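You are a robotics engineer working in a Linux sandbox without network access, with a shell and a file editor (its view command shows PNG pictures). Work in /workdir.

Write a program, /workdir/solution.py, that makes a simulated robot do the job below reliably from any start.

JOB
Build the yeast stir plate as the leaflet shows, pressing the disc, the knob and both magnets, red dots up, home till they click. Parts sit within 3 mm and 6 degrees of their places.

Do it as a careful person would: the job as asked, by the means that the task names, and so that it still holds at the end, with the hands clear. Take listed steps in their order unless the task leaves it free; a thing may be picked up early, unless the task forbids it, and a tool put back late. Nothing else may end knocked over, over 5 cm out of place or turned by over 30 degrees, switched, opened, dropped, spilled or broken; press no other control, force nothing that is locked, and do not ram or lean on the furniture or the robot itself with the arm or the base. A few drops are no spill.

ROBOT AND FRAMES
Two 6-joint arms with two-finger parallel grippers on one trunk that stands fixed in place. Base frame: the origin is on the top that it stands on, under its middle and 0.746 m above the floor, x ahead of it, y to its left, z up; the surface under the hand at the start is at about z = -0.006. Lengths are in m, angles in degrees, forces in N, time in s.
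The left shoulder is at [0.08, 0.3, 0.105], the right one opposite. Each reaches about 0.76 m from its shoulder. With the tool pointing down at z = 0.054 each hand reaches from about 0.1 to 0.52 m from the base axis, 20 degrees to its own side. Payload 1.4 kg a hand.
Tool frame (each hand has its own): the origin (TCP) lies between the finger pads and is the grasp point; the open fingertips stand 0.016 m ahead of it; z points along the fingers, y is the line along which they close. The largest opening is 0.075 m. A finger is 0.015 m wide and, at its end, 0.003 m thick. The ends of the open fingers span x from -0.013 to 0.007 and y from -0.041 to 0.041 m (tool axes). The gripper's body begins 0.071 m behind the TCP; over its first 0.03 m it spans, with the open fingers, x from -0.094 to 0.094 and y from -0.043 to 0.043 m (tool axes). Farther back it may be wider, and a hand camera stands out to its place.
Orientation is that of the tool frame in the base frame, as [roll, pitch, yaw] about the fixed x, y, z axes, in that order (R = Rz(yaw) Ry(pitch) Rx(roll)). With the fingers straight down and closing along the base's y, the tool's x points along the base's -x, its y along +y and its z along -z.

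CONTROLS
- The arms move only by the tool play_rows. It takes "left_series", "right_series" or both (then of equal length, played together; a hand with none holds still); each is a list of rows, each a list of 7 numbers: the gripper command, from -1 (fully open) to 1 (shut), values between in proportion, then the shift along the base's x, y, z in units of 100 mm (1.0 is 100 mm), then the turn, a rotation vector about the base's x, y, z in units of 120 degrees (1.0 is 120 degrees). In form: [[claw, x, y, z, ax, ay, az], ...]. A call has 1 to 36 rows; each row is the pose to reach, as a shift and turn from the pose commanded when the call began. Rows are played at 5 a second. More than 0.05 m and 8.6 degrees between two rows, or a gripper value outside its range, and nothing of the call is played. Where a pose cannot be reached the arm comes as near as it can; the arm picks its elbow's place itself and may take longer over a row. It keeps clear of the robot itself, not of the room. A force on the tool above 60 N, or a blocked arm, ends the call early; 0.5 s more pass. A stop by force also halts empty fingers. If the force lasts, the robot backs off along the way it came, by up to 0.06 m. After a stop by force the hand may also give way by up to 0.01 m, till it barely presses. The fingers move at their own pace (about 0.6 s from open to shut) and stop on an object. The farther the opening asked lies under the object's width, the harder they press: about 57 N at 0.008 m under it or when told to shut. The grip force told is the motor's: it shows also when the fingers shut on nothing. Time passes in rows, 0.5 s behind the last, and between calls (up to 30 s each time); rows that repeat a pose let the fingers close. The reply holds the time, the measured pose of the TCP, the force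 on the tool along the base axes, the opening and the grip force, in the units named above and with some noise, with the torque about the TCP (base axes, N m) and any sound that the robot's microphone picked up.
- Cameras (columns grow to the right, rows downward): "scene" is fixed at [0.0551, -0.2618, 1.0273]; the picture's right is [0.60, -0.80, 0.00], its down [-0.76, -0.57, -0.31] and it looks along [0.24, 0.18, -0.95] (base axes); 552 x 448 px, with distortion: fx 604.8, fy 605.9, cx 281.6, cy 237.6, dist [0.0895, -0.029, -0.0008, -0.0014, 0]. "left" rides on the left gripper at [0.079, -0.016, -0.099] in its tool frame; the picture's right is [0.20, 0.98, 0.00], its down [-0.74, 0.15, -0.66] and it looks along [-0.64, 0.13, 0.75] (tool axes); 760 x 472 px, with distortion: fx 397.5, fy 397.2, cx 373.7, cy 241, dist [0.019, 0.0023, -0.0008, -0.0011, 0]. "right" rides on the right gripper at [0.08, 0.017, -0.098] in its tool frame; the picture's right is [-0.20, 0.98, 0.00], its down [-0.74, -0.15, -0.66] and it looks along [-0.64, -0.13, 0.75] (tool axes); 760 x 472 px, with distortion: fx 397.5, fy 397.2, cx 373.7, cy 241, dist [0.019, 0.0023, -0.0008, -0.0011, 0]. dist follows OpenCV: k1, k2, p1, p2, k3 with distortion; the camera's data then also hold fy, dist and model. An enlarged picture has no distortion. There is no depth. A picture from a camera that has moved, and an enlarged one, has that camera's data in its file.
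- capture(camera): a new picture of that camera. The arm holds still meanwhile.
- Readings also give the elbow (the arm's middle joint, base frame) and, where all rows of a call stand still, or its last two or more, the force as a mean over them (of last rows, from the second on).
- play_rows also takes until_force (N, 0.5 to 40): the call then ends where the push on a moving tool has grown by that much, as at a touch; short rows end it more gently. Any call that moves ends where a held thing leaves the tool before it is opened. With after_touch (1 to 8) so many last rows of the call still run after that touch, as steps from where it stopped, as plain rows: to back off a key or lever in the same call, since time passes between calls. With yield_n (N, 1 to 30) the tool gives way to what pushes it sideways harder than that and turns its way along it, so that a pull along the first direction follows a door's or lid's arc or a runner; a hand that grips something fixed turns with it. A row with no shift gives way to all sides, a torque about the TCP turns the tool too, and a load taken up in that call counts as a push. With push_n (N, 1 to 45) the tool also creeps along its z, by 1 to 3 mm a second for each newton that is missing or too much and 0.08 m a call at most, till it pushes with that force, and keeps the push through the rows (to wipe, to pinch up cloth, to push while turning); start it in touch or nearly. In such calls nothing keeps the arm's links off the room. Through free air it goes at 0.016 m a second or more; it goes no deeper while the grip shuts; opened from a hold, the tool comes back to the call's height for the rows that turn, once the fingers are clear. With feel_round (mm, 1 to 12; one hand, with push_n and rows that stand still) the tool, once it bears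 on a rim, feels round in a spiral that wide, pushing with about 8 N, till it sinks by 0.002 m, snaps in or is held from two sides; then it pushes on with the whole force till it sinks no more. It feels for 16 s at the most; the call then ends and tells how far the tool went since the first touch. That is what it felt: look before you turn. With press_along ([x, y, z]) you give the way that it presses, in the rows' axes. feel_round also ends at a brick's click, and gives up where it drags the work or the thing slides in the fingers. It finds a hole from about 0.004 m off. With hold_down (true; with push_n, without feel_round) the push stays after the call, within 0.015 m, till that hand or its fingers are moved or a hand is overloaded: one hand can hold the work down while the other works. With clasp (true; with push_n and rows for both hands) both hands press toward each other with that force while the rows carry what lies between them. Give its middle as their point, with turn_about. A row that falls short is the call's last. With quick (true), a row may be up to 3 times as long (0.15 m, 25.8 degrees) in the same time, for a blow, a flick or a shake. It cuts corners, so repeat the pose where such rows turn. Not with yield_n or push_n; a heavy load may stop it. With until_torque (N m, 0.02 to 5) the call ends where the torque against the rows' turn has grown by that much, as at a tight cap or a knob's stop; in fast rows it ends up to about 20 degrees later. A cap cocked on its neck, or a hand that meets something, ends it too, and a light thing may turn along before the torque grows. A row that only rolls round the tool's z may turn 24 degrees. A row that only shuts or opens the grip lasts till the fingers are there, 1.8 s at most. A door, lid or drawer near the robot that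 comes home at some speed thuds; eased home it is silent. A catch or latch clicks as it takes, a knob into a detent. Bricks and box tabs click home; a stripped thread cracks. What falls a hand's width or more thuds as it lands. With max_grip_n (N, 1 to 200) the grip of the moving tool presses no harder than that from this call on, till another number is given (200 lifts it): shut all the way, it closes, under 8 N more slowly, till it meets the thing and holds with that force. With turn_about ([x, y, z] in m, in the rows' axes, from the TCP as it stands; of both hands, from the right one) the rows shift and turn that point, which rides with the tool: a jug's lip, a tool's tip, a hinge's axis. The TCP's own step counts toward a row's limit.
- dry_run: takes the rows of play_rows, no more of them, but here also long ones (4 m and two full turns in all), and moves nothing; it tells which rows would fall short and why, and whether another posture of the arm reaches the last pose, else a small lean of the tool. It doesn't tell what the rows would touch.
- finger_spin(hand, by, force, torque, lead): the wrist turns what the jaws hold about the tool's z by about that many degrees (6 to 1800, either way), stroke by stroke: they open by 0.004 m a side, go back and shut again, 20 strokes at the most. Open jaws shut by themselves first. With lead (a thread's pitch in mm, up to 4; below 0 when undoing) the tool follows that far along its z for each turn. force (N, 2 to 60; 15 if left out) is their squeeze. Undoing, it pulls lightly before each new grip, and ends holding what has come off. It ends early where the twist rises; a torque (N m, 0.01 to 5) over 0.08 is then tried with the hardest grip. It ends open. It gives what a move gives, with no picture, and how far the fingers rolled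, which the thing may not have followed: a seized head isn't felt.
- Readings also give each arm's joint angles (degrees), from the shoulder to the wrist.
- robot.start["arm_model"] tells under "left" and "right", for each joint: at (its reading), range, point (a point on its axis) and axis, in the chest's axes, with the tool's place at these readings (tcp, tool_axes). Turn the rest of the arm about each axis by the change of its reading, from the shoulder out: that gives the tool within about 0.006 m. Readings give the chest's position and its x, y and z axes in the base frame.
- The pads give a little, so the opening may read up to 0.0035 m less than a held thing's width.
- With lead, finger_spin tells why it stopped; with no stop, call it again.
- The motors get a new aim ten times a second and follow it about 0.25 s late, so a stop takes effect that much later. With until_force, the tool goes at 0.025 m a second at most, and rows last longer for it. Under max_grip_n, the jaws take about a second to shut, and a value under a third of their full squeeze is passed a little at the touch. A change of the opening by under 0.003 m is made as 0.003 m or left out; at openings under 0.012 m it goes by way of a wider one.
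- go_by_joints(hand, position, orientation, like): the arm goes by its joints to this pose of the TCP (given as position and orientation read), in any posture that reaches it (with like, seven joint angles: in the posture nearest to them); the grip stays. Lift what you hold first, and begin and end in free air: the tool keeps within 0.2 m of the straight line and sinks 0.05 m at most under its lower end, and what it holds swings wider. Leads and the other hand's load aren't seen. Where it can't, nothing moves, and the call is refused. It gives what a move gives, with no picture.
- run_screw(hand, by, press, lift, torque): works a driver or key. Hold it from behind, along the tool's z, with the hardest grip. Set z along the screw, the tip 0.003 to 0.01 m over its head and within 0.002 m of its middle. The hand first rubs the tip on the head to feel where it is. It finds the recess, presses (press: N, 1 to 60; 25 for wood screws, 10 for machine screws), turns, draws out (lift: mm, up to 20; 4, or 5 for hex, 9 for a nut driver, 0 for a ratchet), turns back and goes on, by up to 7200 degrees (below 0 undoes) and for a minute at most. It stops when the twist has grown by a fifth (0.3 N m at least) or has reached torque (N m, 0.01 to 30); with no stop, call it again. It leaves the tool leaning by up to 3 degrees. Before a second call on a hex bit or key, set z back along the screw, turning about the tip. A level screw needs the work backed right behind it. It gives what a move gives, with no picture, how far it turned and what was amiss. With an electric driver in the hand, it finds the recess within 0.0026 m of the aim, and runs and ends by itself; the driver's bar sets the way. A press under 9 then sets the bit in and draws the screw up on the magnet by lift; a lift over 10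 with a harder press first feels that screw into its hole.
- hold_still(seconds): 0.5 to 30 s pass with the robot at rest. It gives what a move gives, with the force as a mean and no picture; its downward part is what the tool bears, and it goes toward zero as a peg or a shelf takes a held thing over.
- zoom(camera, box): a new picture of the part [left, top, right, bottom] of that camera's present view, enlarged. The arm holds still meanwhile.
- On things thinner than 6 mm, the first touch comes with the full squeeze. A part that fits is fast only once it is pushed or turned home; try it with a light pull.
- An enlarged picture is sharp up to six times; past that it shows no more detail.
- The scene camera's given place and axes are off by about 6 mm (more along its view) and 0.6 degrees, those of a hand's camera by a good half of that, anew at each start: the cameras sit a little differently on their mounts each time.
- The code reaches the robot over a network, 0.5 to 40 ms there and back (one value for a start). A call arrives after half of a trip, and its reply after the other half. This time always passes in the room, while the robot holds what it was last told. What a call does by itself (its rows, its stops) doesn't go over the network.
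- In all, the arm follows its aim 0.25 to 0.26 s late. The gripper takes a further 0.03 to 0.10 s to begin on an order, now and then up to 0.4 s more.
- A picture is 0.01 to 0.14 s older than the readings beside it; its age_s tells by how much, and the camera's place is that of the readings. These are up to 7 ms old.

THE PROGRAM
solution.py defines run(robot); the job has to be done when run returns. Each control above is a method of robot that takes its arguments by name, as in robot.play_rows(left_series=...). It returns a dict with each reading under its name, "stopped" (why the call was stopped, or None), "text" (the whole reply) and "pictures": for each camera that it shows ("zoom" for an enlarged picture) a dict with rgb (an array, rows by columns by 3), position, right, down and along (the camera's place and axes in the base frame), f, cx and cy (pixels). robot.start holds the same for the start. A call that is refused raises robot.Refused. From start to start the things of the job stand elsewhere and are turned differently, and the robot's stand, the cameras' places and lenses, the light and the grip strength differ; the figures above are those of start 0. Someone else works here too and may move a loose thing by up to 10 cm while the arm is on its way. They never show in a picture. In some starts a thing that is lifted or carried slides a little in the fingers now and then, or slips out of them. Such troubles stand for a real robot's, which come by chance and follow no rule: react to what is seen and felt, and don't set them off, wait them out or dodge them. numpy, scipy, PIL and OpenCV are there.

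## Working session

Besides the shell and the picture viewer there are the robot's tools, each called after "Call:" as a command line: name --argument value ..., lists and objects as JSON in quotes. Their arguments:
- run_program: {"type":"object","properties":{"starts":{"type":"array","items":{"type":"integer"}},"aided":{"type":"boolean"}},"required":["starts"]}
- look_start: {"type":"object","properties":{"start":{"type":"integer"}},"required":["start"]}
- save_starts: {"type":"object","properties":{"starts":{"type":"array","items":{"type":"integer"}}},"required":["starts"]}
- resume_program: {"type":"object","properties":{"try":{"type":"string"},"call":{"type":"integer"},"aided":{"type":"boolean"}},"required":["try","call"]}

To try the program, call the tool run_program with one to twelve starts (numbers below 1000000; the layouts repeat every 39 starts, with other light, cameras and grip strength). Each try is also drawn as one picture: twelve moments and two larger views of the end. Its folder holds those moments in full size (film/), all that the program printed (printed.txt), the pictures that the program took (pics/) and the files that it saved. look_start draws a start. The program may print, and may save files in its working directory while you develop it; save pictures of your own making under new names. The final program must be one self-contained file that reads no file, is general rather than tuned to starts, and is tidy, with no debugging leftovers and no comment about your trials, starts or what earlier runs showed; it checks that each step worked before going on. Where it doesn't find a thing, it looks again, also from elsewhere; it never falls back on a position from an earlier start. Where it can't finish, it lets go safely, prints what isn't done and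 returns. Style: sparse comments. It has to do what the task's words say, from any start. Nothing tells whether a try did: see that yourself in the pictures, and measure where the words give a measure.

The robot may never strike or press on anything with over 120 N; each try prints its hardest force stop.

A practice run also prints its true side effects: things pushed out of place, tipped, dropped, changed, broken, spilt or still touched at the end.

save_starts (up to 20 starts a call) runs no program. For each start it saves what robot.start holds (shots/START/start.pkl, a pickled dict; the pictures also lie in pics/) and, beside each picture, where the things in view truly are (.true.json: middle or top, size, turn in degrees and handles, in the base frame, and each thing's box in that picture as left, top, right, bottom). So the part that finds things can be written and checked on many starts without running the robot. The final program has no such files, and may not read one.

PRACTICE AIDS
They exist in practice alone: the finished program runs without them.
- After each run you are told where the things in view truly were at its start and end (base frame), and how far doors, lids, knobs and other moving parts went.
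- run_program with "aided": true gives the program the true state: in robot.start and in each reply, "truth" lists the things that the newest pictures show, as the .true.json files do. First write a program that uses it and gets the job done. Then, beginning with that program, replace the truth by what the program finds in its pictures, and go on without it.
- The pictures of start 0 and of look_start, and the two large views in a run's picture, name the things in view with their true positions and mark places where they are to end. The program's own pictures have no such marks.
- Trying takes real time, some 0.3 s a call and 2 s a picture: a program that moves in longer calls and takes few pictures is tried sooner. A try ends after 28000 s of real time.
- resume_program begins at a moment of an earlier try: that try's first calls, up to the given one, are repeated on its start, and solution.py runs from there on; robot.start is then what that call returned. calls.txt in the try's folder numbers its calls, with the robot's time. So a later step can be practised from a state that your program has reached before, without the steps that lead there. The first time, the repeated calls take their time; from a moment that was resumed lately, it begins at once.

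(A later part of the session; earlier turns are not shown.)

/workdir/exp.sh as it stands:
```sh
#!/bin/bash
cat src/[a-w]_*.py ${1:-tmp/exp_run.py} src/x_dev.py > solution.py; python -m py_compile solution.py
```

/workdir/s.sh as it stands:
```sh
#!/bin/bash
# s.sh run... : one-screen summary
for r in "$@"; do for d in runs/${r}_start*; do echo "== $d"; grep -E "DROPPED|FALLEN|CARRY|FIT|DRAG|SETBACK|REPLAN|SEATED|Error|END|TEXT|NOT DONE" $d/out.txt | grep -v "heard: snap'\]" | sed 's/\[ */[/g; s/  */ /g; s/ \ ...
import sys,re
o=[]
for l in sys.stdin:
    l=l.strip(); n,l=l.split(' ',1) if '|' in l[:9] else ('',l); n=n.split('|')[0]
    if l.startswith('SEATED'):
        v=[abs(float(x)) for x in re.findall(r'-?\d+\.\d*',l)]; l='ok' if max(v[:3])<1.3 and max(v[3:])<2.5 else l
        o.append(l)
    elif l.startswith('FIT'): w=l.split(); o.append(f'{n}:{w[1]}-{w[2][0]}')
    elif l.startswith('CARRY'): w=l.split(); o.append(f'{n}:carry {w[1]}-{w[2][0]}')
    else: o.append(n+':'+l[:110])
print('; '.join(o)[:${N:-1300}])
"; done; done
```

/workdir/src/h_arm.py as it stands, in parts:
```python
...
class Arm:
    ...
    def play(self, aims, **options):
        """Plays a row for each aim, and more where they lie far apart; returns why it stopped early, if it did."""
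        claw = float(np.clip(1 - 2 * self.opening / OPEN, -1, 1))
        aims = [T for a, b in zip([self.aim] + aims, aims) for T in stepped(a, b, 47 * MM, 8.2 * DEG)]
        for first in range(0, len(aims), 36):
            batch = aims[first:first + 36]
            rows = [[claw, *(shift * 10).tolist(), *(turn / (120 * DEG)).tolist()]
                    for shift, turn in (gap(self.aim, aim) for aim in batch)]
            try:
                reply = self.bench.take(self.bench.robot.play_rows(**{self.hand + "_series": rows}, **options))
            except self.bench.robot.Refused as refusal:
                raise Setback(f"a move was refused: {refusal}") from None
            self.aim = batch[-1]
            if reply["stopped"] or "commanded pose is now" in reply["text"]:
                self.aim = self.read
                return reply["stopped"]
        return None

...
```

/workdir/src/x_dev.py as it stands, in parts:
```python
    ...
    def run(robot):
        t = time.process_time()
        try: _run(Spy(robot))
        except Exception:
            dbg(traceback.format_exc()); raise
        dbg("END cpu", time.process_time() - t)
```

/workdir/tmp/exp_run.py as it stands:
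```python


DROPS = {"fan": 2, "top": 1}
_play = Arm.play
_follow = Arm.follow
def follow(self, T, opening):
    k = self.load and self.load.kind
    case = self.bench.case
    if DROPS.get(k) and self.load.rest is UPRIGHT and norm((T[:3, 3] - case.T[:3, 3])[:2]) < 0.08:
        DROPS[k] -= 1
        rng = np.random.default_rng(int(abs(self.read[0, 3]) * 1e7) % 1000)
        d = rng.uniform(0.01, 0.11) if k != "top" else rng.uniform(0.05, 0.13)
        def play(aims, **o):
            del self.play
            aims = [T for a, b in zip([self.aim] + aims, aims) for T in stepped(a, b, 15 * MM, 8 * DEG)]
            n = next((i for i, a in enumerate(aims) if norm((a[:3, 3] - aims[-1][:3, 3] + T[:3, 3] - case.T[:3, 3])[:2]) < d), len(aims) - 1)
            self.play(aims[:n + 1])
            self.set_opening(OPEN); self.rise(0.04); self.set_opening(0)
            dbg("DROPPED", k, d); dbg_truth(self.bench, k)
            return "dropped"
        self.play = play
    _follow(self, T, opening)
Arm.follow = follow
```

```bash
cd /workdir && sed -i 's/aims = \[T for a, b in zip(\[self.aim\] + aims, aims) for T in stepped/aims = [U for a, b in zip([self.aim] + aims, aims) for U in stepped/' tmp/exp_run.py && sed -i 's/dbg(traceback.format_exc()); raise/dbg("Error", traceback.format_exc())/' src/x_dev.py && tail -12 runs/034_start39/out.txt; cat src/h_arm.py
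```

```text
    _follow(self, T, opening)
    ~~~~~~~^^^^^^^^^^^^^^^^^^
  File "solution.py", line 1155, in follow
    if self.play([blend(self.aim, aims[0], 0.5)] + aims):
       ~~~~~~~~~^^^^^^^^^^^^^^^^^^^^^^^^^^^^^^^^^^^^^^^^
  File "solution.py", line 2610, in play
    n = next((i for i, a in enumerate(aims) if norm((a[:3, 3] - aims[-1][:3, 3] + T[:3, 3] - case.T[:3, 3])[:2]) < d), len(aims) - 1)
  File "solution.py", line 2610, in <genexpr>
    n = next((i for i, a in enumerate(aims) if norm((a[:3, 3] - aims[-1][:3, 3] + T[:3, 3] - case.T[:3, 3])[:2]) < d), len(aims) - 1)
                                                                                  ^
NameError: cannot access free variable 'T' where it is not associated with a value in enclosing scope



# -------------------------------------------------------------------- arms

OPEN = 0.075
TUCKED, DRAWN_IN = np.radians([[0, -9, 21, 78, 0, 0], [0, -30, 20, 80, 0, 0]])


class Setback(Exception):
    """A step did not go as planned."""


class Replan(Setback):
    """Things stand otherwise than the plan took them to."""


class Arm:
    """One arm. Poses are true ones, as the cameras measure them, unless they are called aims."""

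    def __init__(self, bench, hand):
        self.bench, self.world, self.hand = bench, bench.world, hand
        self.aim, self.opening = self.read, OPEN
        self.load, self.grip, self.misses = None, None, 0

    @property
    def other(self):
        return next(arm for arm in self.bench.arms if arm is not self)

    @property
    def read(self):
        return read_pose(self.bench.reply, self.hand)

    @property
    def joints(self):
        return self.world.true_joints(self.hand, self.read)

    @property
    def T(self):
        return chain(self.hand, self.joints)[0]

    @property
    def force(self):
        return np.array(self.bench.reply[self.hand + "_force"])

    @property
    def width(self):
        return self.bench.reply[self.hand + "_grip_width"]

    @property
    def stretch(self):
        """How far out the hand is, against a middling reach; the arm is the softer for it."""
        return max(norm((self.T[:3, 3] - ARM_BASE[self.hand])[:2]) / 0.34, 1)

    @property
    def strain(self):
        return norm(gap(self.aim, self.read)[0])

    def grips(self, width):
        return max(width - 5 * MM, 0.2 * MM) < self.width < width + 3 * MM

    def check_load(self):
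        if not self.grips(self.grip.width):
            raise Setback(f"the {self.load.kind} has slipped")

    def motor_angles(self, q):
        return q - self.world.joint_error(self.hand, q - self.world.joint_error(self.hand, q))

    def limited(self, q):
        motors = self.motor_angles(q)
        return q + np.clip(motors, JOINT_LOW + DEG, JOINT_HIGH - DEG) - motors

    def aim_for(self, T):
        return chain(self.hand, self.motor_angles(solve_joints(self.hand, T, stretch=True)))[0]

    def play(self, aims, **options):
        """Plays a row for each aim, and more where they lie far apart; returns why it stopped early, if it did."""
        claw = float(np.clip(1 - 2 * self.opening / OPEN, -1, 1))
        aims = [T for a, b in zip([self.aim] + aims, aims) for T in stepped(a, b, 47 * MM, 8.2 * DEG)]
        for first in range(0, len(aims), 36):
            batch = aims[first:first + 36]
            rows = [[claw, *(shift * 10).tolist(), *(turn / (120 * DEG)).tolist()]
                    for shift, turn in (gap(self.aim, aim) for aim in batch)]
            try:
                reply = self.bench.take(self.bench.robot.play_rows(**{self.hand + "_series": rows}, **options))
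            except self.bench.robot.Refused as refusal:
                raise Setback(f"a move was refused: {refusal}") from None
            self.aim = batch[-1]
            if reply["stopped"] or "commanded pose is now" in reply["text"]:
                self.aim = self.read
                return reply["stopped"]
        return None

    def slide(self, aim, step=15 * MM, rest=1, **options):
        return self.play(stepped(self.aim, aim, step, 6 * DEG) + [aim] * rest, **options)

    def rise(self, height, step=15 * MM):
        q = self.limited(solve_joints(self.hand, shifted(self.T, height * EZ), stretch=True))
        self.slide(chain(self.hand, self.motor_angles(q))[0], step)

    def nudge(self, shift, turn=np.zeros(3)):
        if self.slide(pose(self.aim[:3, 3] + shift, rot(turn) @ self.aim[:3, :3]), 2 * MM, rest=0):
            raise Setback("the arm was stopped")

    def settle(self, T, within=0.5 * MM):
        """Goes to a pose close by and nudges the aim till the tool rests there in spite of friction."""
        shift, turn = gap(self.T, T)
        if norm(shift) > 5 * MM or norm(turn) > 2 * DEG:
            self.slide(self.aim_for(shifted(T, MM * EZ)), 8 * MM)
        bearable = self.strain + 10 * MM
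        for _ in range(14):
            shift, turn = gap(self.T, T)
            if norm(shift * [1, 1, 0.5]) < within and norm(turn) < 0.7 * DEG or self.strain > bearable:
                break
            self.nudge(0.5 * shift, 0.5 * turn)
        if norm(shift) > 3 * MM + 2 * within:
            dbg("  unsettled", shift / MM, turn / DEG, gap(self.aim, self.read)[0] / MM, self.force)  #D
            raise Setback("the hand does not get to its place")

    def relax(self, sunk=0.0):
        self.slide(shifted(self.read, -sunk * EZ), 8 * MM)

    def set_opening(self, opening, **options):
        rows = 2 + int(abs(opening - self.width) / 0.025)
        self.opening = min(opening, OPEN)
        self.play([self.aim] * rows, **options)

    def balls(self, q, opening, load):
        T = chain(self.hand, q)[0]
        carried = [] if load is None else [moved_balls(T, load)]
        return np.vstack([link_balls(self.hand, q), *carried, moved_balls(T, hand_balls(self.hand, opening))])

    def room(self, q, opening, obstacles, load=None):
        """Least clearance of the arm, and of the balls of its load, from the obstacles and from itself."""
        balls = self.balls(q, opening, load)
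        apart = np.linalg.norm(balls[-16:, None, :3] - balls[:10, :3], axis=2) - balls[-16:, 3:] - balls[:10, 3]
        return clearance(obstacles, balls[3:], min(float(apart.min()) - 5 * MM, ROOMY))

    def sweep(self, a, b, step=16 * MM, angle=3.8 * DEG):
        """Joint angles at short, even steps from a to b."""
        poses = [chain(self.hand, a + t * (b - a))[0] for t in np.linspace(0, 1, 5)]
        longest = max(max(norm(shift) / step, norm(turn) / angle) for shift, turn in map(gap, poses, poses[1:]))
        return list(np.linspace(a, b, int(4 * longest) + 2)[1:])

    def route(self, T, opening):
        """Waypoints of the lowest way to a pose that clears everything: up, across (folded if need be) and down."""
        obstacles, load = self.bench.obstacles(self), self.load.balls() if self.load else None
        columns = [[self.limited(solve_joints(self.hand, shifted(end, 0.02 * k * EZ), stretch=True)) for k in range(9)]
                   for end in (self.T, T)]
        bodies = [[self.balls(q, opening, load) for q in column] for column in columns]
        for obstacle in obstacles:  # no more margin than both ends leave
            obstacle.margin += min(0, *(max(map(obstacle.clearance, body)) - 12 * MM for body in bodies))
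        rooms = [np.array([self.room(q, opening, obstacles, load) for q in column]) for column in columns]
        wanted = min(8 * MM, *(room.max() - MM for room in rooms))
        levels = sorted(itertools.product(*(np.flatnonzero(room > wanted) for room in rooms)), key=lambda p: sum(p) + 0.1 * max(p))
        ways = [(pair, 0, TUCKED) for pair in levels[:40]]
        ways += [(pair, share, fold) for share, fold in ((0.35, TUCKED), (0.8, TUCKED), (1, DRAWN_IN)) for pair in levels[:40:5]]
        ways += [(pair, 1, np.radians([0, *angles, 0, 0])) for angles in itertools.product((-10, -35, 10), (10, -10, -30), (80, 55))
                 for pair in levels[::len(levels) // 3 + 1] + levels[-1:]]
        best = (min(wanted, 0), None)
        for (i, j), share, fold in ways:
            a, b = columns[0][i], columns[1][j]
            across = [a, *(q + share * (fold - q) * [0, 1, 1, 1, 1, 0] for q in (a, b) if share), b]
            steps, least = [q for leg in zip(across, across[1:]) for q in self.sweep(*leg)], ROOMY
            for q in steps[2::4] + steps[::4] + steps[1::2]:
                least = min(least, self.room(q, opening, obstacles, load))
                if least <= best[0]:
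                    break
            else:
                best = least, columns[0][:i:3] + across + columns[1][:j:3][::-1]
                if least > wanted:
                    break
        if best[1] is None:
            raise Setback("no free way for the arm")
        return best[1]

    def follow(self, T, opening):
        waypoints = self.route(T, max(opening, self.width))
        steps = [q for a, b in zip(waypoints, waypoints[1:]) for q in self.sweep(a, b, 32 * MM, 7.5 * DEG) + [b]]
        aims = [chain(self.hand, self.motor_angles(q))[0] for q in steps]
        self.opening = opening
        if self.play([blend(self.aim, aims[0], 0.5)] + aims):
            raise Setback("the arm was stopped on its way")
        dbg("  arrived", self.hand, gap(self.aim, self.read)[0] / MM, gap(self.aim, self.read)[1] / DEG)  #D
        if self.strain > 25 * MM:
            self.aim = self.read

    def travel(self, T, opening=None):
        """Goes to a pose, once the other arm has made way."""
        hulls = arm_hulls(self.hand, solve_joints(self.hand, T, stretch=True), OPEN)
        self.other.park([Obstacle(np.vstack([hull, hull - 0.06 * EZ]), 40 * MM) for hull in hulls])
        self.follow(T, self.opening if opening is None else min(opening, OPEN))

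    def park(self, avoiding=()):
        """Folds the arm over its foot, turned as far aside as there is room."""
        obstacles, outward = self.bench.obstacles(self) + list(avoiding), 1 if self.hand == "left" else -1
        load, now = self.load.balls() if self.load else None, self.joints
        folded = [TUCKED + [outward * bearing * DEG, 0, 0, 0, 0, 0] for bearing in (40, 30, 20)]
        folded += [DRAWN_IN + [outward * bearing * DEG, 0, 0, 0, 0, 0] for bearing in (*range(40, -51, -10), 60, 80)]

        def there(q):
            return np.abs(q - now).max() < 5 * DEG

        def merit(q):
            behind_leaflet = (inv(self.bench.leaflet.T) @ chain(self.hand, q)[0])[1, 3] > 0
            return min(self.room(q, OPEN, obstacles, load), 15 * MM) + (4 * there(q) - 10 * behind_leaflet) * MM

        q = max(folded, key=merit)
        if not there(q):
            self.follow(chain(self.hand, q)[0], self.opening)
```

```bash
cd /workdir && cat src/l_look.py src/m_handle.py
```

```text
# ----------------------------------------------------------- looking round

class Lookout:
    """Moves the arms so that the cameras see what is needed."""

    def __init__(self, bench):
        self.bench, self.world = bench, bench.world

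    def begin(self):
        bench, pictures = self.bench, self.bench.robot.start["pictures"]
        bench.learn_leaflet(bench.view("scene", pictures["scene"]))
        for arm in bench.arms:
            bench.learn_mount(arm, bench.view(arm.hand, pictures[arm.hand]))
        first_views = [bench.view(hand, pictures[hand]) for hand in HANDS]
        for arm in bench.arms:
            arm.slide(chain(arm.hand, [arm.joints[0], *TUCKED[1:]])[0], 35 * MM)
        bench.learn_leaflet(bench.overview("scene"))
        if bench.leaflet is None:
            raise Setback("the leaflet is not in sight")
        for view in first_views:
            bench.learn_colours(view)
        self.clear_view()
        view = bench.mosaic()
        bench.learn_stand(view)
        bench.learn_leaflet(bench.overview("scene"))
        bench.register(view)
        bench.learn_leaflet(bench.overview("scene"))
        for arm in bench.arms:
            self.calibrate(arm)

    def survey(self):
        self.clear_view()
        self.bench.register(self.bench.mosaic())

    def clear_view(self):
        for arm in self.bench.arms:
            arm.park()

    def vantage(self, arms, point, distance, cost):
        """The best move that has a camera look at the point; cost prices the direction of view."""
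        obstacles, moves = self.bench.obstacles(), []
        for arm, yaw, tilt in itertools.product(arms, range(0, 360, 15), (-15, 0, 15, 30)):
            mount, R = self.world.mount(arm.hand), pointing_down(yaw * DEG, tilt * DEG)
            ray = R @ mount[:3, :3] @ unit([0, -0.27, 1])
            for span in distance * np.array([1, 1.3, 1.7]):
                T = pose(point - span * ray - R @ mount[:3, 3], R)
                if T[2, 3] > self.world.table + 75 * MM:
                    moves.append(Move(cost(ray) + span / distance, arm, None, T))
        return cheapest(moves, lambda move: effort(move.arm, move.goal, OPEN, obstacles, 0) + 3 * float(
            move.arm.room(solve_joints(move.arm.hand, move.goal, stretch=True), OPEN, obstacles) < 15 * MM))

    def go(self, move):
        if move:
            move.arm.travel(move.goal, OPEN)
        return move

    def look_from(self, arm, point, distance, side, slope):
        """Aims a camera at the point, so many degrees aside from the arm's own bearing and off the vertical."""
        outward = rot(EZ * side * DEG) @ unit((point - ARM_BASE[arm.hand]) * [1, 1, 0])
        wanted = np.sin(slope * DEG) * outward - np.cos(slope * DEG) * EZ
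        return self.go(self.vantage([arm], point, distance, lambda ray: 5 * angle_between(ray, wanted)))

    def calibrate(self, arm):
        """Looks at the larger things from several sides, which shows the errors of the arm's joints."""
        bench, base = self.bench, ARM_BASE[arm.hand]
        for k, (side, slope) in enumerate(((0, 25), (-70, 30), (70, 20), (15, 50))):
            marks = sorted((thing.middle() for thing in (bench.case, bench.top, bench.fan, bench.block) if not thing.missing),
                           key=lambda point: abs(norm(point - base) - 0.35))
            point = marks[k % len(marks[:2])] if marks else np.array([0.35, base[1] / 2, 0])
            if self.look_from(arm, point, 0.3, side, slope):
                bench.register(bench.overview(arm.hand))
        arm.set_opening(25 * MM)
        bench.learn_mount(arm, bench.close_up(arm, apply(arm.T, finger_shape(arm.width).corners)))

    def seek_fallen(self, thing):
        """Looks from three sides at the place where a thing was lost."""
        point = np.append(thing.lost_at[:2], self.world.table + 32 * MM)
        arm = min(self.bench.arms, key=lambda arm: abs(norm(point - ARM_BASE[arm.hand]) - 0.35) + bool(arm.load))
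        size = np.ptp(thing.shape.corners, axis=0).max()
        views = [self.bench.close_up(arm, point[None], 45 * MM + size / 2) for side, slope in ((0, 12), (-90, 25), (90, 25))
                 if self.look_from(arm, point, 0.2 + size / 2, side, slope)]
        if len(views) > 1:
            self.bench.discover_fallen(views, thing, point)

    def find(self, thing):
        """Searches with each camera in turn till the thing is found."""
        bench = self.bench
        if thing.missing and thing.lost_at is not None and thing.kind != "magnet":
            self.seek_fallen(thing)
        for arm in bench.arms:
            inward = -1 if arm.hand == "left" else 1
            for bearing, tilt in ((-20, 20), (15, 25), (50, 25), (60, 0), (20, -5), (-25, -5)):
                if not thing.root.missing or arm.load:
                    break
                q = np.radians([inward * bearing, -9, 14, 85 - tilt, 0, 0])
                arm.other.park()
                if arm.room(q, OPEN, bench.obstacles(arm)) > 5 * MM:
                    arm.travel(chain(arm.hand, q)[0], OPEN)
                    bench.register(bench.overview(arm.hand))
        if thing.root.missing:
            bench.no_magnets.clear()
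            raise Setback(f"the {thing.root.kind} is not to be found")

    def check(self, arm, thing):
        """The pose of a thing of the table as this arm's camera shows it from where it is."""
        bench = self.bench
        for border in (15 * MM, 40 * MM):
            T = bench.confirm(bench.close_up(arm, apply(thing.T, bench.body(thing).corners * self.world.scale), border), thing)
            if T is not None:
                return T
        if thing.kind == "magnet" and not thing.end_seen:
            bench.no_magnets.append(thing.middle())
        thing.missing = True
        bench.register(bench.overview(arm.hand))
        raise (Setback if thing.missing else Replan)(f"the {thing.kind} is not where it was")

    def face(self, thing, normal):
        """Looks at one side of a thing."""
        point = thing.middle()
        screens = [hull_planes(other.corners(), 5 * MM) for other in self.bench.others(thing.root)]
        move = self.go(self.vantage(self.bench.arms, point, 0.2, lambda ray: 4 * max(ray @ normal, -0.65)
                                    + 9 * hidden(screens, point[None] - 0.01 * ray, point - 0.2 * ray)[0]))
        if not move:
            raise Setback(f"no camera gets a look at the {thing.kind}")
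        self.check(move.arm, thing.root)
        return move.arm

    def find_dot(self, magnet):
        """Makes sure by one of its ends that this is a magnet, and which way it lies."""
        place, end = magnet.middle(), magnet.T[:3, 2]
        for normal in (end, -end):
            self.face(magnet, normal if abs(end[2]) < 0.5 else magnet.T[:3, 2] + EZ)
            if magnet.end_seen or magnet.rest is HEADLONG:
                return
        self.bench.no_magnets.append(place)
        magnet.lose()
        raise Setback("no red dot is to be seen")


# ---------------------------------------------------------------- handling

class Handler:
    """Takes things, sets them down and puts them in, guided by the hand's camera."""

    def __init__(self, bench, plan, lookout):
        self.bench, self.world, self.plan, self.lookout = bench, bench.world, plan, lookout

    def level(self, thing, T):
        """The pose of a thing of the table with the place and heading of T."""
        flat = T @ inv(resized(thing.rest, self.world.scale))
        return flat_pose(*flat[:3, 3], yaw_of(flat)) @ resized(thing.rest, self.world.scale)

    def pick(self, thing, move):
        arm, grip, root, rest = move.arm, move.grip, thing.root, thing.rest
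        planned = target = thing.T @ grip.G
        arm.travel(shifted(target, HOVER * EZ), grip.wide + 12 * MM)
        for height in (18 * MM, 0):
            seen = self.level(root, self.lookout.check(arm, root))
            target = seen @ inv(root.T) @ thing.T @ grip.G
            shift, turn = gap(planned, target)
            dbg("  pick", thing.kind, shift / MM, turn / DEG)  #D
            if thing.rest is not rest or norm(shift) > 12 * MM or norm(turn) > 20 * DEG:
                raise Replan
            if height:
                arm.set_opening(grip.wide)
            arm.settle(shifted(target, height * EZ), 0.5 * MM + height / 6)
        held = inv(arm.T) @ target @ inv(grip.G)
        arm.set_opening(0)
        dbg("  width", arm.width / MM, grip.width / MM, gap(arm.T, target)[0] / MM)  #D
        if not arm.grips(grip.width):
            arm.set_opening(grip.wide)
            raise Setback(f"the {thing.kind} is not in the fingers")
        shift, turn = gap(pose(PAD), held @ grip.G @ pose(PAD))
        thing.ride(arm, pose(PAD + shift * [1, 0, 1], rot(turn * EY)) @ pose(-PAD) @ inv(grip.G))
        arm.load, arm.grip, arm.misses = thing, grip, 0
        self.watch_load(arm, lifted=False)
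        arm.rise(20 * MM, 5 * MM)
        arm.rise(HOVER - 20 * MM)
        arm.check_load()

    def watch_load(self, arm, view=None, lifted=True):
        """Measures how the held thing sits in the fingers. Once lifted, it can only have slid down or swung."""
        thing, tool, scale = arm.load, arm.T, self.world.scale
        view = view or self.bench.close_up(arm, thing.corners())
        about_pad = inv(tool @ pose(PAD)) @ thing.T
        shape = Shape(1).joined([(self.bench.body(thing), pose(about_pad[:3, :3].T @ about_pad[:3, 3] / scale))])
        guess = pose(apply(tool, PAD), thing.T[:3, :3])
        axes = np.column_stack([np.cross(tool[:3, 1], EZ), tool[:3, 1], EZ])
        shifts, turns, drops = ([0.4, 0.4, 1], [0.7, 2.5, 2], (0, 2.5, 5)) if lifted else ([1.5, 0.7, 1], [0.7, 1, 3], (0,))
        stiffness, blockers = leeway(np.array(shifts), np.array(turns), axes=axes), self.bench.blockers(view, thing)
        fits = [fit_shape([view], shape, shifted(guess, -drop * MM * EZ), scale, stiffness, blockers, (2.5, 1.2, 0.6))
                for drop in drops]
        fit = max(fits, key=lambda f: f.score + 0.1 * (f is fits[0]))
        dbg_held(view, thing, shape, fit, guess, axes, blockers)  #D
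        if fit.score > 0.5:
            thing.offset = inv(tool) @ fit.T @ inv(guess) @ thing.T

    def release(self, arm, opening):
        arm.load = None
        arm.relax(2 * MM)
        arm.set_opening(opening)
        arm.rise(15 * MM, 6 * MM)
        arm.rise(HOVER - 15 * MM)

    def put_down(self, arm, T, rest):
        thing = arm.load
        arm.travel(shifted(T @ inv(thing.offset), 30 * MM * EZ))
        self.watch_load(arm)
        target = T @ inv(thing.offset)
        arm.settle(shifted(target, 6 * MM * EZ), 2 * MM)
        self.lower(arm, shifted(target, -3 * MM * EZ), 4 * MM)
        arm.check_load()
        thing.stand(thing.T, rest, 3, 5)
        thing.lost_at = thing.middle()
        self.release(arm, arm.grip.width + 18 * MM)
        self.lookout.check(arm, thing)

    def drag(self, thing, move):
        arm = move.arm
        arm.travel(shifted(thing.T @ move.grip.G, 25 * MM * EZ), OPEN)
        planned, seen = thing.T, self.level(thing, self.lookout.check(arm, thing))
        if norm(gap(planned, seen)[0]) > 20 * MM:
            raise Replan
        target = shifted(planned @ move.grip.G, gap(planned, seen)[0])
        arm.set_opening(0)
        arm.settle(shifted(target, 6 * MM * EZ), 1.5 * MM)
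        self.lower(arm, target, mouth=-np.inf)
        start = arm.T
        shift, turn = gap(arm.read, shifted(arm.aim, -4 * MM * arm.stretch ** 2 * EZ))
        arm.play([pose(aim[:3, 3] + shift, rot(turn) @ aim[:3, :3])
                  for aim in map(arm.aim_for, [start] * 2 + stepped(start, shifted(start, move.goal), 5 * MM, DEG))])
        dbg("  dragged", gap(start, arm.T)[0] / MM, arm.force)  #D
        thing.stand(shifted(seen, gap(start, arm.T)[0]), thing.rest, 8, 15)
        arm.relax()
        arm.rise(HOVER)
        arm.set_opening(OPEN)
        self.lookout.check(arm, thing)

    def line_up(self, arm, base, base_pose, seat, height):
        """Brings the held part that high over its seat on the base; returns the base's pose as seen from there."""
        bench, part = self.bench, arm.load
        for _ in range(4):
            arm.settle(shifted(base_pose @ seat @ inv(part.offset), height * EZ), 0.45 * MM)
            arm.check_load()
            view = bench.close_up(arm, np.vstack([part.corners(), part.corners(base_pose @ seat)]),
                                  (60 if part.kind == "top" else 20) * MM)
            self.watch_load(arm, view)
            blockers = bench.blockers(view, base)
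            fit = fit_shape([view], bench.body(base), base_pose, self.world.scale,
                            leeway(np.array([1, 1, 0.5]), 0.3), blockers, (3, 1.5, 0.7))
            dbg_fit(bench, view, base, fit, blockers, gap(base_pose @ seat, fit.T @ seat)[0] / MM)  #D
            if fit.score > 0.45:
                base_pose = fit.T
            elif not arm.misses:
                raise Setback(f"the {base.kind} is not clearly seen")
            shift, turn = gap(part.T, base_pose @ seat)
            dbg("  line", shift / MM, turn / DEG)  #D
            dbg_truth(bench, part.kind, False)  #D
            if norm(shift[:2]) < 0.7 * MM and norm(turn) < 1.2 * DEG:
                break
        return base_pose

    def lower(self, arm, target, firmly=6 * MM, mouth=np.inf):
        """Lowers the tool toward the pose till it bears on something, with most care above the mouth; returns what is left."""
        held_up, target = 0.0, pose(target[:3, 3], arm.T[:3, :3])
        while held_up < firmly * arm.stretch and arm.T[2, 3] > target[2, 3] - 3 * MM * arm.stretch:
            (shift, turn), before = gap(arm.T, target), arm.T[2, 3]
            step, gain = (1.2 * MM, 0.7) if -shift[2] > mouth else (2 * MM, 0.4 * (held_up < 3 * MM))
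            arm.nudge(gain * shift * [1, 1, 0] - step * EZ, gain * turn)
            held_up = max(held_up + 0.9 * step - (before - arm.T[2, 3]), 0)
            dbg("    low", gap(target, arm.T)[0] / MM, held_up / MM, arm.force)  #D
        dbg("  lowered", gap(target, arm.T)[0] / MM, arm.force)  #D
        return arm.T[2, 3] - target[2, 3]

    def feel_round(self, arm, target, depth):
        """Rubs the part round on what it bears on till it sinks to that height over its seat."""
        centre = arm.aim
        for radius in np.array([2, 3, 4, 5]) * MM:
            visited = []
            for quarter in np.split(np.linspace(0, 2 * np.pi, 16), 4):
                arm.play([shifted(centre, radius * np.array([np.cos(a), np.sin(a), 0])) for a in quarter])
                visited.append(gap(target, arm.T)[0])
                dbg("    feel", visited[-1] / MM, arm.force)  #D
                if visited[-1][2] < depth:
                    arm.nudge(gap(arm.aim, centre)[0] / 2)
                    return True
            centre = shifted(centre, -np.mean(visited, axis=0) * [1, 1, 0])
        return False

    def press(self, arm, target, force, clicks):
        """Presses down, with that force at the most, till there are more clicks."""
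        while self.bench.clicks == clicks and arm.force[2] < force and arm.strain < 0.13 \
                and arm.T[2, 3] > target[2, 3] - (3 + force / 4) * MM:
            step = np.append(np.clip(0.3 * arm.force[:2], -2, 2), -5) * MM
            if arm.slide(shifted(arm.aim, step), 2 * MM, rest=2):
                break
            dbg("    press", gap(target, arm.T)[0] / MM, arm.force)  #D

    def insert(self, arm, parent, goal, entry, force):
        """Sets the held part into its place on the parent and presses it with that force."""
        bench, part, base = self.bench, arm.load, parent.root
        seat, entry = inv(base.T) @ parent.T @ resized(goal, self.world.scale), entry * MM * self.world.scale
        planned = base.T @ seat
        hover = shifted(planned @ inv(part.offset), (entry + 30 * MM) * EZ)
        if part is bench.top:  # held aside at first, it leaves half of the case in sight
            asides = [shifted(hover, side * MM * base.T[:3, 1] - 10 * MM * EZ) for side in (55, -55, 30, -30, 0)]
            hover = min(asides, key=lambda T: effort(arm, T, arm.width, bench.obstacles(), 0) > 2)
        arm.travel(hover)
        self.watch_load(arm)
        base_pose, clicks = self.lookout.check(arm, base), bench.clicks
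        if norm(gap(planned, base_pose @ seat)[0]) > 15 * MM or norm(gap(planned, base_pose @ seat)[1]) > 10 * DEG:
            raise Replan(f"the {base.kind} has moved")
        mouth = entry - 3.3 * MM
        for _ in range(3):
            base_pose = self.line_up(arm, base, base_pose, seat, entry + 3 * MM)
            target = shifted(arm.T, gap(part.T, base_pose @ seat)[0])
            left = self.lower(arm, target, mouth=mouth)
            if left > mouth and bench.clicks == clicks and self.feel_round(arm, target, left - 2 * MM):
                left = self.lower(arm, pose([*arm.T[:2, 3], target[2, 3]]))
            if left < mouth or bench.clicks > clicks:
                break
            arm.relax()
        else:
            raise Setback(f"the {part.kind} does not go in")
        self.press(arm, target, force, clicks)
        part.ride(parent, goal)
        self.release(arm, arm.grip.width + 5 * MM)
        part.clicked = bench.clicks > clicks

    def push_home(self, part, move):
        """Presses a part that sits in its seat with the shut fingertips."""
        arm, clicks = move.arm, self.bench.clicks
        arm.travel(shifted(part.T @ move.grip.G, HOVER * EZ), 0)
        target = self.lookout.check(arm, part.root) @ inv(part.root.T) @ part.T @ move.grip.G
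        arm.settle(shifted(target, 4 * MM * EZ))
        self.lower(arm, target)
        self.press(arm, target, 48 if SEATS[part.kind].clicks else 12, clicks)
        arm.relax()
        arm.rise(HOVER)
        part.clicked = self.bench.clicks > clicks

    def inspect(self, arm, part):
        """Measures how far the part stands out of its seat; None if it isn't seen there."""
        bench, scale = self.bench, self.world.scale
        arm.set_opening(max(arm.width, 45 * MM))
        home = self.lookout.check(arm, bench.case) @ inv(bench.case.T) @ part.T
        view = bench.close_up(arm, part.corners(home), 12 * MM)
        blockers = bench.blockers(view, part)
        dbg_dump(part.kind, view, home, scale, blockers)  #D
        fits = [fit_shape([view], part.shape, shifted(home, h * MM * EZ), scale,
                          leeway(np.array([0.5, 0.5, 3]), np.array([1, 1, 3])), blockers, (2.5, 1.2, 0.7)) for h in (0, 4, 8)]
        fit = max(fits, key=lambda f: f.score + 0.1 * (f is fits[0]))
        shift, turn = gap(home, fit.T)
        dbg("  SEATED", part.kind, shift / MM, turn / DEG, part.clicked)  #D
        dbg_truth(bench, part.kind, False)  #D
        if not bench.convincing(view, part, fit, blockers, 0.1):
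            return None
        if part is bench.fan or part is bench.disc:
            part.offset = part.offset @ flat_pose(*(shift @ home[:3, :3])[:2] / scale, 0, turn[2])
        return max(shift[2], norm(shift[:2])) + norm(turn[:2]) * np.ptp(part.shape.corners[:, 0]) / 2
```

```bash
cd /workdir && ./exp.sh && for d in runs/034_start*; do echo $d; grep -E "arrived" $d/out.txt | python -c "
import sys,re,numpy as np
v=np.array([[float(x) for x in re.findall(r'-?\d+\.\d*',l.split('arrived')[1])] for l in sys.stdin]); print(len(v), np.abs(v).max(0), np.abs(v).mean(0).round(1))"; grep -c unsettled $d/out.txt; done; ./s.sh 034 | cut -c1-400
```

```text
runs/034_start10
18 [ 4.27  2.08 10.61  1.3   0.46  1.1 ] [1.  1.  2.1 0.3 0.2 0.3]
0
runs/034_start17
14 [2.15 1.93 2.33 0.5  0.48 0.37] [1.1 0.8 1.  0.2 0.2 0.1]
0
runs/034_start39
14 [3.88 2.78 2.09 0.33 0.42 0.43] [0.9 0.8 0.9 0.2 0.2 0.2]
0
runs/034_start41
16 [1.19 1.96 3.06 0.67 0.54 0.55] [0.6 0.8 0.7 0.2 0.2 0.2]
0
runs/034_start42
16 [2.69 1.97 2.42 0.44 0.29 0.51] [1.1 1.1 0.9 0.2 0.1 0.2]
0
runs/034_start44
17 [2.38 1.86 1.47 0.47 0.39 0.47] [0.7 0.8 0.7 0.1 0.1 0.2]
0
runs/034_start45
14 [3.16 2.39 2.65 0.52 0.75 0.47] [1.2 0.9 0.9 0.2 0.2 0.2]
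0
runs/034_start53
21 [2.   3.6  1.75 0.63 0.32 0.65] [0.8 1.  0.7 0.2 0.1 0.2]
0
== runs/034_start10
37:board-r; ok; 132:carry fan-l; 166:fan-r; :NameError: cannot access free variable 'T' where it is not associated with a value in enclosing scope
== runs/034_start17
37:board-r; ok; 85:fan-r; :NameError: cannot access free variable 'T' where it is not associated with a value in enclosing scope
== runs/034_start39
37:board-r; ok; 100:fan-r; :NameError: cannot access free variable 'T' where it is not associated with a value in enclosing scope
== runs/034_start41
37:board-l; ok; 95:fan-r; :NameError: cannot access free variable 'T' where it is not associated with a value in enclosing scope
== runs/034_start42
37:carry case-l; 42:REPLAN the case is not where it was; 42:board-l; ok; 88:fan-l; :NameError: cannot access free variable 'T' where it is not associated with a value in enclosing scope
== runs/034_start44
37:board-r; 155:SETBACK the board does not go in; 167:board-r; ok; 199:fan-l; :NameError: cannot access free variable 'T' where it is not associated with a value in enclosing scope
== runs/034_start45
37:board-r; ok; 82:fan-r; :NameError: cannot access free variable 'T' where it is not associated with a value in enclosing scope
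== runs/034_start53
37:board-r; ok; 81:fan-l; 95:TEXT ['stopped in row 3 (left hand): the held thing left the tool; the commanded pose is now the measured one'; 95:SETBACK the fan has slipped; 103:FALLEN fan 0.495 405.259 0.116 1.779; 114:fan-l; :NameError: cannot access free variable 'T' where it is not associated with a value in enclosing scope
```

Call:
run_program --starts '[39,41,42,45,10,17]' --aided true

```text
start 39: the program ran to its end; ended at 918 s after 771 calls; force stops 0; side effects: none; picture: runs/035_start39/film.png
truly, at the start (base frame, m): stir plate case middle [0.297, -0.174, 0.019], turned -79.0 degrees; speed board middle [0.218, 0.037, 0.018], turned -109.0 degrees; fan middle [0.259, -0.06, 0.006], turned -34.0 degrees; stir plate top middle [0.401, -0.325, 0.004], turned -22.0 degrees; magnet disc middle [0.35, 0.171, 0.0], turned 162.0 degrees; magnet middle [0.419, -0.136, 0.0], turned 3.0 degrees; magnet middle [0.368, -0.002, 0.0], turned -71.0 degrees; speed knob middle [0.372, -0.46, 0.004], turned 28.0 degrees; leaflet middle [0.576, -0.078, 0.118], turned -86.0 degrees; dried wort tub middle [0.578, 0.565, 0.064], turned -83.0 degrees; slotted block middle [0.218, 0.037, 0.002], turned -109.0 degrees
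truly, at the end (base frame, m): stir plate case middle [0.297, -0.174, 0.019], turned -79.0 degrees; stir plate top middle [0.321, -0.169, 0.047], turned 102.0 degrees; magnet disc middle [0.322, -0.169, 0.027], turned 101.0 degrees; speed knob middle [0.233, -0.186, 0.033], turned -95.0 degrees; slotted block middle [0.218, 0.037, 0.002], turned -109.0 degrees; dried wort tub middle [0.578, 0.565, 0.064], turned -83.0 degrees

start 41: the program ran to its end; ended at 843 s after 687 calls; force stops 0; side effects: none; picture: runs/035_start41/film.png
truly, at the start (base frame, m): stir plate case middle [0.228, -0.035, 0.018], turned 138.0 degrees; speed board middle [0.409, 0.071, 0.017], turned -87.0 degrees; fan middle [0.427, -0.13, 0.005], turned 1.0 degrees; stir plate top middle [0.197, -0.263, 0.004], turned -174.0 degrees; magnet disc middle [0.183, 0.168, 0.0], turned 77.0 degrees; magnet middle [0.115, 0.2, 0.0], turned -170.0 degrees; magnet middle [0.312, 0.22, 0.0], turned -87.0 degrees; speed knob middle [0.399, -0.285, 0.003], turned 144.0 degrees; slotted block middle [0.409, 0.071, 0.002], turned -87.0 degrees; leaflet middle [0.64, 0.009, 0.122], turned -90.0 degrees
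truly, at the end (base frame, m): stir plate case middle [0.228, -0.035, 0.018], turned 138.0 degrees; speed board middle [0.181, -0.086, 0.017], turned -42.0 degrees; fan middle [0.212, -0.053, 0.015], turned 48.0 degrees; stir plate top middle [0.212, -0.052, 0.045], turned -132.0 degrees; magnet disc middle [0.212, -0.053, 0.027], turned 138.0 degrees; magnet middle [0.222, -0.062, 0.034], turned 134.0 degrees; magnet middle [0.202, -0.044, 0.034], turned 47.0 degrees; speed knob middle [0.271, 0.011, 0.032], turned -96.0 degrees; slotted block middle [0.409, 0.07, 0.002], turned -86.0 degrees

start 42: the program ran to its end; ended at 965 s after 820 calls; force stops 0; side effects: none; picture: runs/035_start42/film.png
truly, at the start (base frame, m): stir plate case middle [0.178, -0.021, 0.023], turned 101.0 degrees; speed board middle [0.32, 0.152, 0.022], turned -53.0 degrees; fan middle [0.241, 0.294, 0.009], turned -84.0 degrees; stir plate top middle [0.24, -0.249, 0.008], turned -1.0 degrees; magnet disc middle [0.405, 0.35, 0.003], turned -96.0 degrees; magnet middle [0.425, -0.035, 0.003], turned -151.0 degrees; magnet middle [0.393, 0.135, 0.003], turned -41.0 degrees; speed knob middle [0.357, -0.213, 0.007], turned 109.0 degrees; slotted block middle [0.32, 0.152, 0.006], turned -53.0 degrees; leaflet middle [0.625, -0.039, 0.127], turned -87.0 degrees
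truly, at the end (base frame, m): stir plate case middle [0.238, -0.054, 0.023], turned 98.0 degrees; speed board middle [0.163, -0.064, 0.022], turned -82.0 degrees; stir plate top middle [0.212, -0.058, 0.054], turned 98.0 degrees; magnet middle [0.21, -0.042, 0.041], turned 98.0 degrees; speed knob middle [0.307, -0.044, 0.039], turned -147.0 degrees; slotted block middle [0.32, 0.152, 0.006], turned -53.0 degrees

start 45: the program ran to its end; ended at 1703 s after 1517 calls; force stops 0; side effects: none; picture: runs/035_start45/film.png
truly, at the start (base frame, m): stir plate case middle [0.452, -0.162, 0.014], turned 152.0 degrees; speed board middle [0.374, 0.064, 0.014], turned -43.0 degrees; fan middle [0.173, 0.022, 0.002], turned -131.0 degrees; stir plate top middle [0.59, 0.017, 0.0], turned 98.0 degrees; magnet disc middle [0.287, -0.029, -0.004], turned 35.0 degrees; magnet middle [0.243, 0.12, -0.004], turned 143.0 degrees; magnet middle [0.314, -0.094, -0.004], turned 87.0 degrees; speed knob middle [0.784, -0.123, 0.0], turned -27.0 degrees; leaflet middle [0.51, 0.273, 0.118], turned -22.0 degrees; slotted block middle [0.374, 0.064, -0.002], turned -43.0 degrees
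truly, at the end (base frame, m): stir plate case middle [0.451, -0.162, 0.014], turned 152.0 degrees; stir plate top middle [0.44, -0.182, 0.042], turned -118.0 degrees; speed knob middle [0.734, -0.136, 0.0], turned -28.0 degrees; leaflet middle [0.51, 0.273, 0.118], turned -22.0 degrees; slotted block middle [0.374, 0.064, -0.002], turned -44.0 degrees

start 10: the program ran to its end; ended at 1029 s after 846 calls; force stops 0; side effects: none; picture: runs/035_start10/film.png
truly, at the start (base frame, m): stir plate case middle [0.266, -0.135, 0.024], turned -99.0 degrees; speed board middle [0.222, 0.004, 0.023], turned -81.0 degrees; fan middle [0.166, 0.237, 0.01], turned 76.0 degrees; stir plate top middle [0.27, -0.362, 0.009], turned 105.0 degrees; magnet disc middle [0.194, 0.133, 0.005], turned 163.0 degrees; magnet middle [0.397, 0.008, 0.005], turned -14.0 degrees; magnet middle [0.291, 0.045, 0.005], turned 53.0 degrees; speed knob middle [0.337, -0.518, 0.008], turned -118.0 degrees; leaflet middle [0.593, -0.16, 0.134], turned -77.0 degrees; slotted block middle [0.222, 0.004, 0.007], turned -81.0 degrees; dried wort tub middle [0.597, 0.592, 0.071], turned -87.0 degrees
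truly, at the end (base frame, m): stir plate case middle [0.266, -0.135, 0.024], turned -99.0 degrees; speed board middle [0.338, -0.147, 0.023], turned -100.0 degrees; fan middle [0.292, -0.139, 0.021], turned -9.0 degrees; stir plate top middle [0.291, -0.139, 0.053], turned -99.0 degrees; magnet middle [0.289, -0.153, 0.041], turned -11.0 degrees; magnet middle [0.294, -0.124, 0.041], turned -66.0 degrees; speed knob middle [0.199, -0.124, 0.039], turned 173.0 degrees; slotted block middle [0.222, 0.004, 0.007], turned -81.0 degrees

start 17: the program ran to its end; ended at 542 s after 457 calls; force stops 0; side effects: none; picture: runs/035_start17/film.png
truly, at the start (base frame, m): stir plate case middle [0.33, -0.138, 0.023], turned 126.0 degrees; speed board middle [0.402, 0.06, 0.021], turned -73.0 degrees; fan middle [0.124, -0.006, 0.008], turned -9.0 degrees; stir plate top middle [0.355, -0.346, 0.007], turned -178.0 degrees; magnet disc middle [0.359, 0.155, 0.002], turned 6.0 degrees; magnet middle [0.09, 0.165, 0.002], turned -56.0 degrees; magnet middle [0.349, 0.231, 0.002], turned -110.0 degrees; speed knob middle [0.534, -0.289, 0.006], turned 105.0 degrees; slotted block middle [0.402, 0.06, 0.004], turned -73.0 degrees; leaflet middle [0.598, -0.013, 0.126], turned -79.0 degrees; dried wort tub middle [0.594, 0.618, 0.076], turned -82.0 degrees
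truly, at the end (base frame, m): stir plate case middle [0.329, -0.137, 0.023], turned 126.0 degrees; speed board middle [0.267, -0.183, 0.022], turned -54.0 degrees; fan middle [0.295, -0.126, 0.034], turned -89.0 degrees; stir plate top middle [0.355, -0.346, 0.007], turned -178.0 degrees; magnet disc middle [0.359, 0.155, 0.002], turned 6.0 degrees; magnet middle [0.09, 0.165, 0.002], turned -56.0 degrees; magnet middle [0.349, 0.231, 0.002], turned -110.0 degrees; speed knob middle [0.534, -0.289, 0.006], turned 105.0 degrees; slotted block middle [0.402, 0.06, 0.004], turned -73.0 degrees; dried wort tub middle [0.594, 0.618, 0.076], turned -82.0 degrees
```

```bash
cd /workdir && N=2200 ./s.sh 035; for d in runs/035_start*; do grep -c 'heard: snap' $d/out.txt; done
```

```text
== runs/035_start10
37:board-r; ok; 94:carry fan-l; 133:fan-r; 160:DROPPED fan 0.074; 161:SETBACK the arm was stopped on its way; 169:FALLEN fan 0.489 315.38 11.281 4.096; 179:carry fan-l; 211:fan-r; 229:DROPPED fan 0.074; 230:SETBACK the arm was stopped on its way; 238:FALLEN fan 0.358 269.326 74.808 49.374; 255:fan-r; ok; 313:disc-l; 385:TEXT ['left hand out of reach, approached as far as the arm can: row 4 (row 4: joint 4 at its end (1 is at the; ok; 391:carry magnet-r; 431:magnet-r; ok; 478:carry magnet-l; 487:REPLAN; 492:REPLAN the magnet is not where it was; 494:carry magnet-l; 504:REPLAN; 509:REPLAN the magnet is not where it was; 511:carry magnet-r; 540:carry magnet-r; 576:magnet-r; ok; 631:top-r; 647:DROPPED top 0.101; 648:SETBACK the arm was stopped on its way; 657:FALLEN top 0.604 512.509 26.321 24.149; 667:carry top-r; 694:top-r; 717:SETBACK the case is not clearly seen; 730:top-r; ok; 762:knob-r; ok; ok; 846:END cpu 135.885
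== runs/035_start17
37:board-r; ok; 102:fan-r; 121:DROPPED fan 0.074; 122:SETBACK the arm was stopped on its way; 130:FALLEN fan 0.647 568.602 48.578 40.563; 140:carry fan-r; 151:TEXT ["right hand out of reach, approached as far as the arm can: row 1 (row 1: the arm can't take that pose f; 151:SETBACK the fan is not in the fingers; 189:SETBACK the fan is not to be found; 238:SETBACK the fan is not to be found; 287:SETBACK the fan is not to be found; 336:SETBACK the fan is not to be found; 385:SETBACK the fan is not to be found; 434:SETBACK the fan is not to be found; 457:END cpu 114.769
== runs/035_start39
37:board-r; ok; 104:fan-r; 132:DROPPED fan 0.074; 133:SETBACK the arm was stopped on its way; 141:FALLEN fan 0.413 339.262 62.424 66.639; 177:fan-r; 193:DROPPED fan 0.074; 194:SETBACK the arm was stopped on its way; 202:FALLEN fan 0.58 421.316 0.886 0.958; 212:fan-r; ok; 264:disc-l; ok; 352:carry magnet-r; 390:carry magnet-r; 429:magnet-r; ok; 488:carry magnet-l; 519:magnet-r; ok; 584:top-r; 604:DROPPED top 0.101; 605:SETBACK the arm was stopped on its way; 613:FALLEN top 0.801 745.71 26.301 24.672; 623:carry top-r; 649:top-r; ok; 693:knob-r; ok; ok; 771:END cpu 131.536
== runs/035_start41
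37:board-l; ok; 95:fan-r; 112:DROPPED fan 0.074; 113:SETBACK the arm was stopped on its way; 121:FALLEN fan 0.643 292.221 89.812 28.229; 131:carry fan-r; 159:fan-r; 163:REPLAN the fan is not where it was; 163:fan-r; 170:REPLAN the fan is not where it was; 170:fan-r; 186:DROPPED fan 0.074; 187:SETBACK the arm was stopped on its way; 195:FALLEN fan 0.412 307.018 63.228 65.389; 231:fan-r; ok; 284:disc-l; 289:REPLAN the disc is not where it was; 289:disc-l; ok; 333:carry magnet-l; 360:magnet-l; ok; 402:carry magnet-l; 404:TEXT ["left hand out of reach, approached as far as the arm can: row 11 (row 11: the arm would meet the robot'; 431:carry magnet-l; 470:magnet-l; ok; 536:top-r; 551:TEXT ['the right upper arm leant on something, up to 11 N', 'stopped in row 19 (right hand): the held thing le; 554:DROPPED top 0.101; 555:SETBACK the arm was stopped on its way; 564:FALLEN top 0.69 658.146 0.913 2.038; 574:top-r; ok; 631:knob-r; ok; 687:END cpu 135.791
== runs/035_start42
37:carry case-l; 69:board-l; 89:SETBACK the case is not where it was; 101:board-l; ok; 149:fan-l; 166:DROPPED fan 0.074; 167:SETBACK the arm was stopped on its way; 174:FALLEN fan 0.686 586.332 0.104 52.066; 185:carry fan-l; 209:fan-l; 225:DROPPED fan 0.088; 226:SETBACK the arm was stopped on its way; 234:FALLEN fan 0.732 400.428 89.5 31.071; 245:carry fan-l; 271:fan-l; ok; 339:disc-l; ok; 388:carry magnet-l; 422:magnet-r; ok; 491:carry magnet-l; 529:carry magnet-l; 560:magnet-l; ok; 628:top-r; 657:DROPPED top 0.101; 658:SETBACK the arm was stopped on its way; 666:FALLEN top 0.566 459.102 16.135 21.498; 676:carry top-r; 702:top-r; ok; 750:knob-r; ok; 820:END cpu 130.317
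== runs/035_start45
37:board-r; ok; 92:fan-r; 108:DROPPED fan 0.074; 109:SETBACK the arm was stopped on its way; 117:FALLEN fan 0.722 500.258 11.21 4.732; 127:carry fan-r; 155:fan-r; 172:DROPPED fan 0.074; 173:SETBACK the arm was stopped on its way; 181:FALLEN fan 0.565 431.505 0.516 -1.658; 191:fan-r; ok; 243:disc-r; ok; 304:carry magnet-l; 334:magnet-r; ok; 397:carry magnet-r; 428:carry magnet-r; 455:magnet-r; ok; 524:carry top-l; 551:top-r; 575:DROPPED top 0.101; 576:SETBACK the arm was stopped on its way; 584:FALLEN top 0.736 600.305 0.094 0.037; 594:top-r; ok; 644:DRAG knob right 7.281 [-0.12 -0.03 0.]; 675:REPLAN the knob is not where it was; 675:DRAG knob right 7.412 [-0.12 -0.03 0.]; 711:REPLAN the knob is not where it was; 711:DRAG knob right 7.442 [-0.12 -0.03 0.]; 744:REPLAN the knob is not where it was; 744:DRAG knob right 7.376 [-0.12 -0.03 0.]; 773:REPLAN the knob is not where it was; 773:DRAG knob right 7.458 [-0.12 -0.03 0.]; 803:REPLAN the knob is not where it was; 803:DRAG knob right 7.329 [-0.12 -0.03 0.]; 835:REPLAN the knob is not where it was; 835:DRAG knob right 7.436 [-0.12 -0.03 0.]; 866:REPLAN the knob is not where it was; 866:DRAG knob right 7.338 [-0.12 -0.03 0.]; 898:REPLAN the knob is not where it was; 898:DRAG knob right 7.459 [-0.1 -0.06 0.]; 928:REPLAN the knob is not where it was; 928:DRAG knob right 7.328 [-0.12 -0.03 0.]; 959:SETBACK the knob is not where it was; 971:DRAG knob right 7.317 [-0.12 -0.03 0.]; 1000:SETBACK the knob is not where it was; 1012:DRAG knob right 7.182 [-0.12 -0.03 0.]; 1042:REPLAN the knob is not where it was; 1042:DRAG knob right 7.297 [-0.1 -0.06 0.]; 1073:SETBACK the knob is not where it was; 1085:DRAG knob right 6.956 [-0.12 -0.03 0.]; 1117:REPLAN the knob is not where it was; 1117:DRAG knob right 7.39 [-0.12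 -0.03 0.]; 1149:REPLAN the knob is not where it was; 1149:DRAG knob right 7.333 [-0.1 -0.06 0.]; 1180:REPLAN the knob is not where it was; 1180:DRAG knob right 6.822 [-0.12 -0.03 0.]; 1211:REPLAN the knob is not where it was; 1211:DRAG knob right 7.082 [-0.1 -0.03 0.]; 1242:REPLAN the knob is not where it was; 1242:DRAG knob right 6.866 [-0.12 0. 0.]; 1273:SETBACK the knob is not where it was; 1285:DRAG knob right
4
0
4
4
4
3
```

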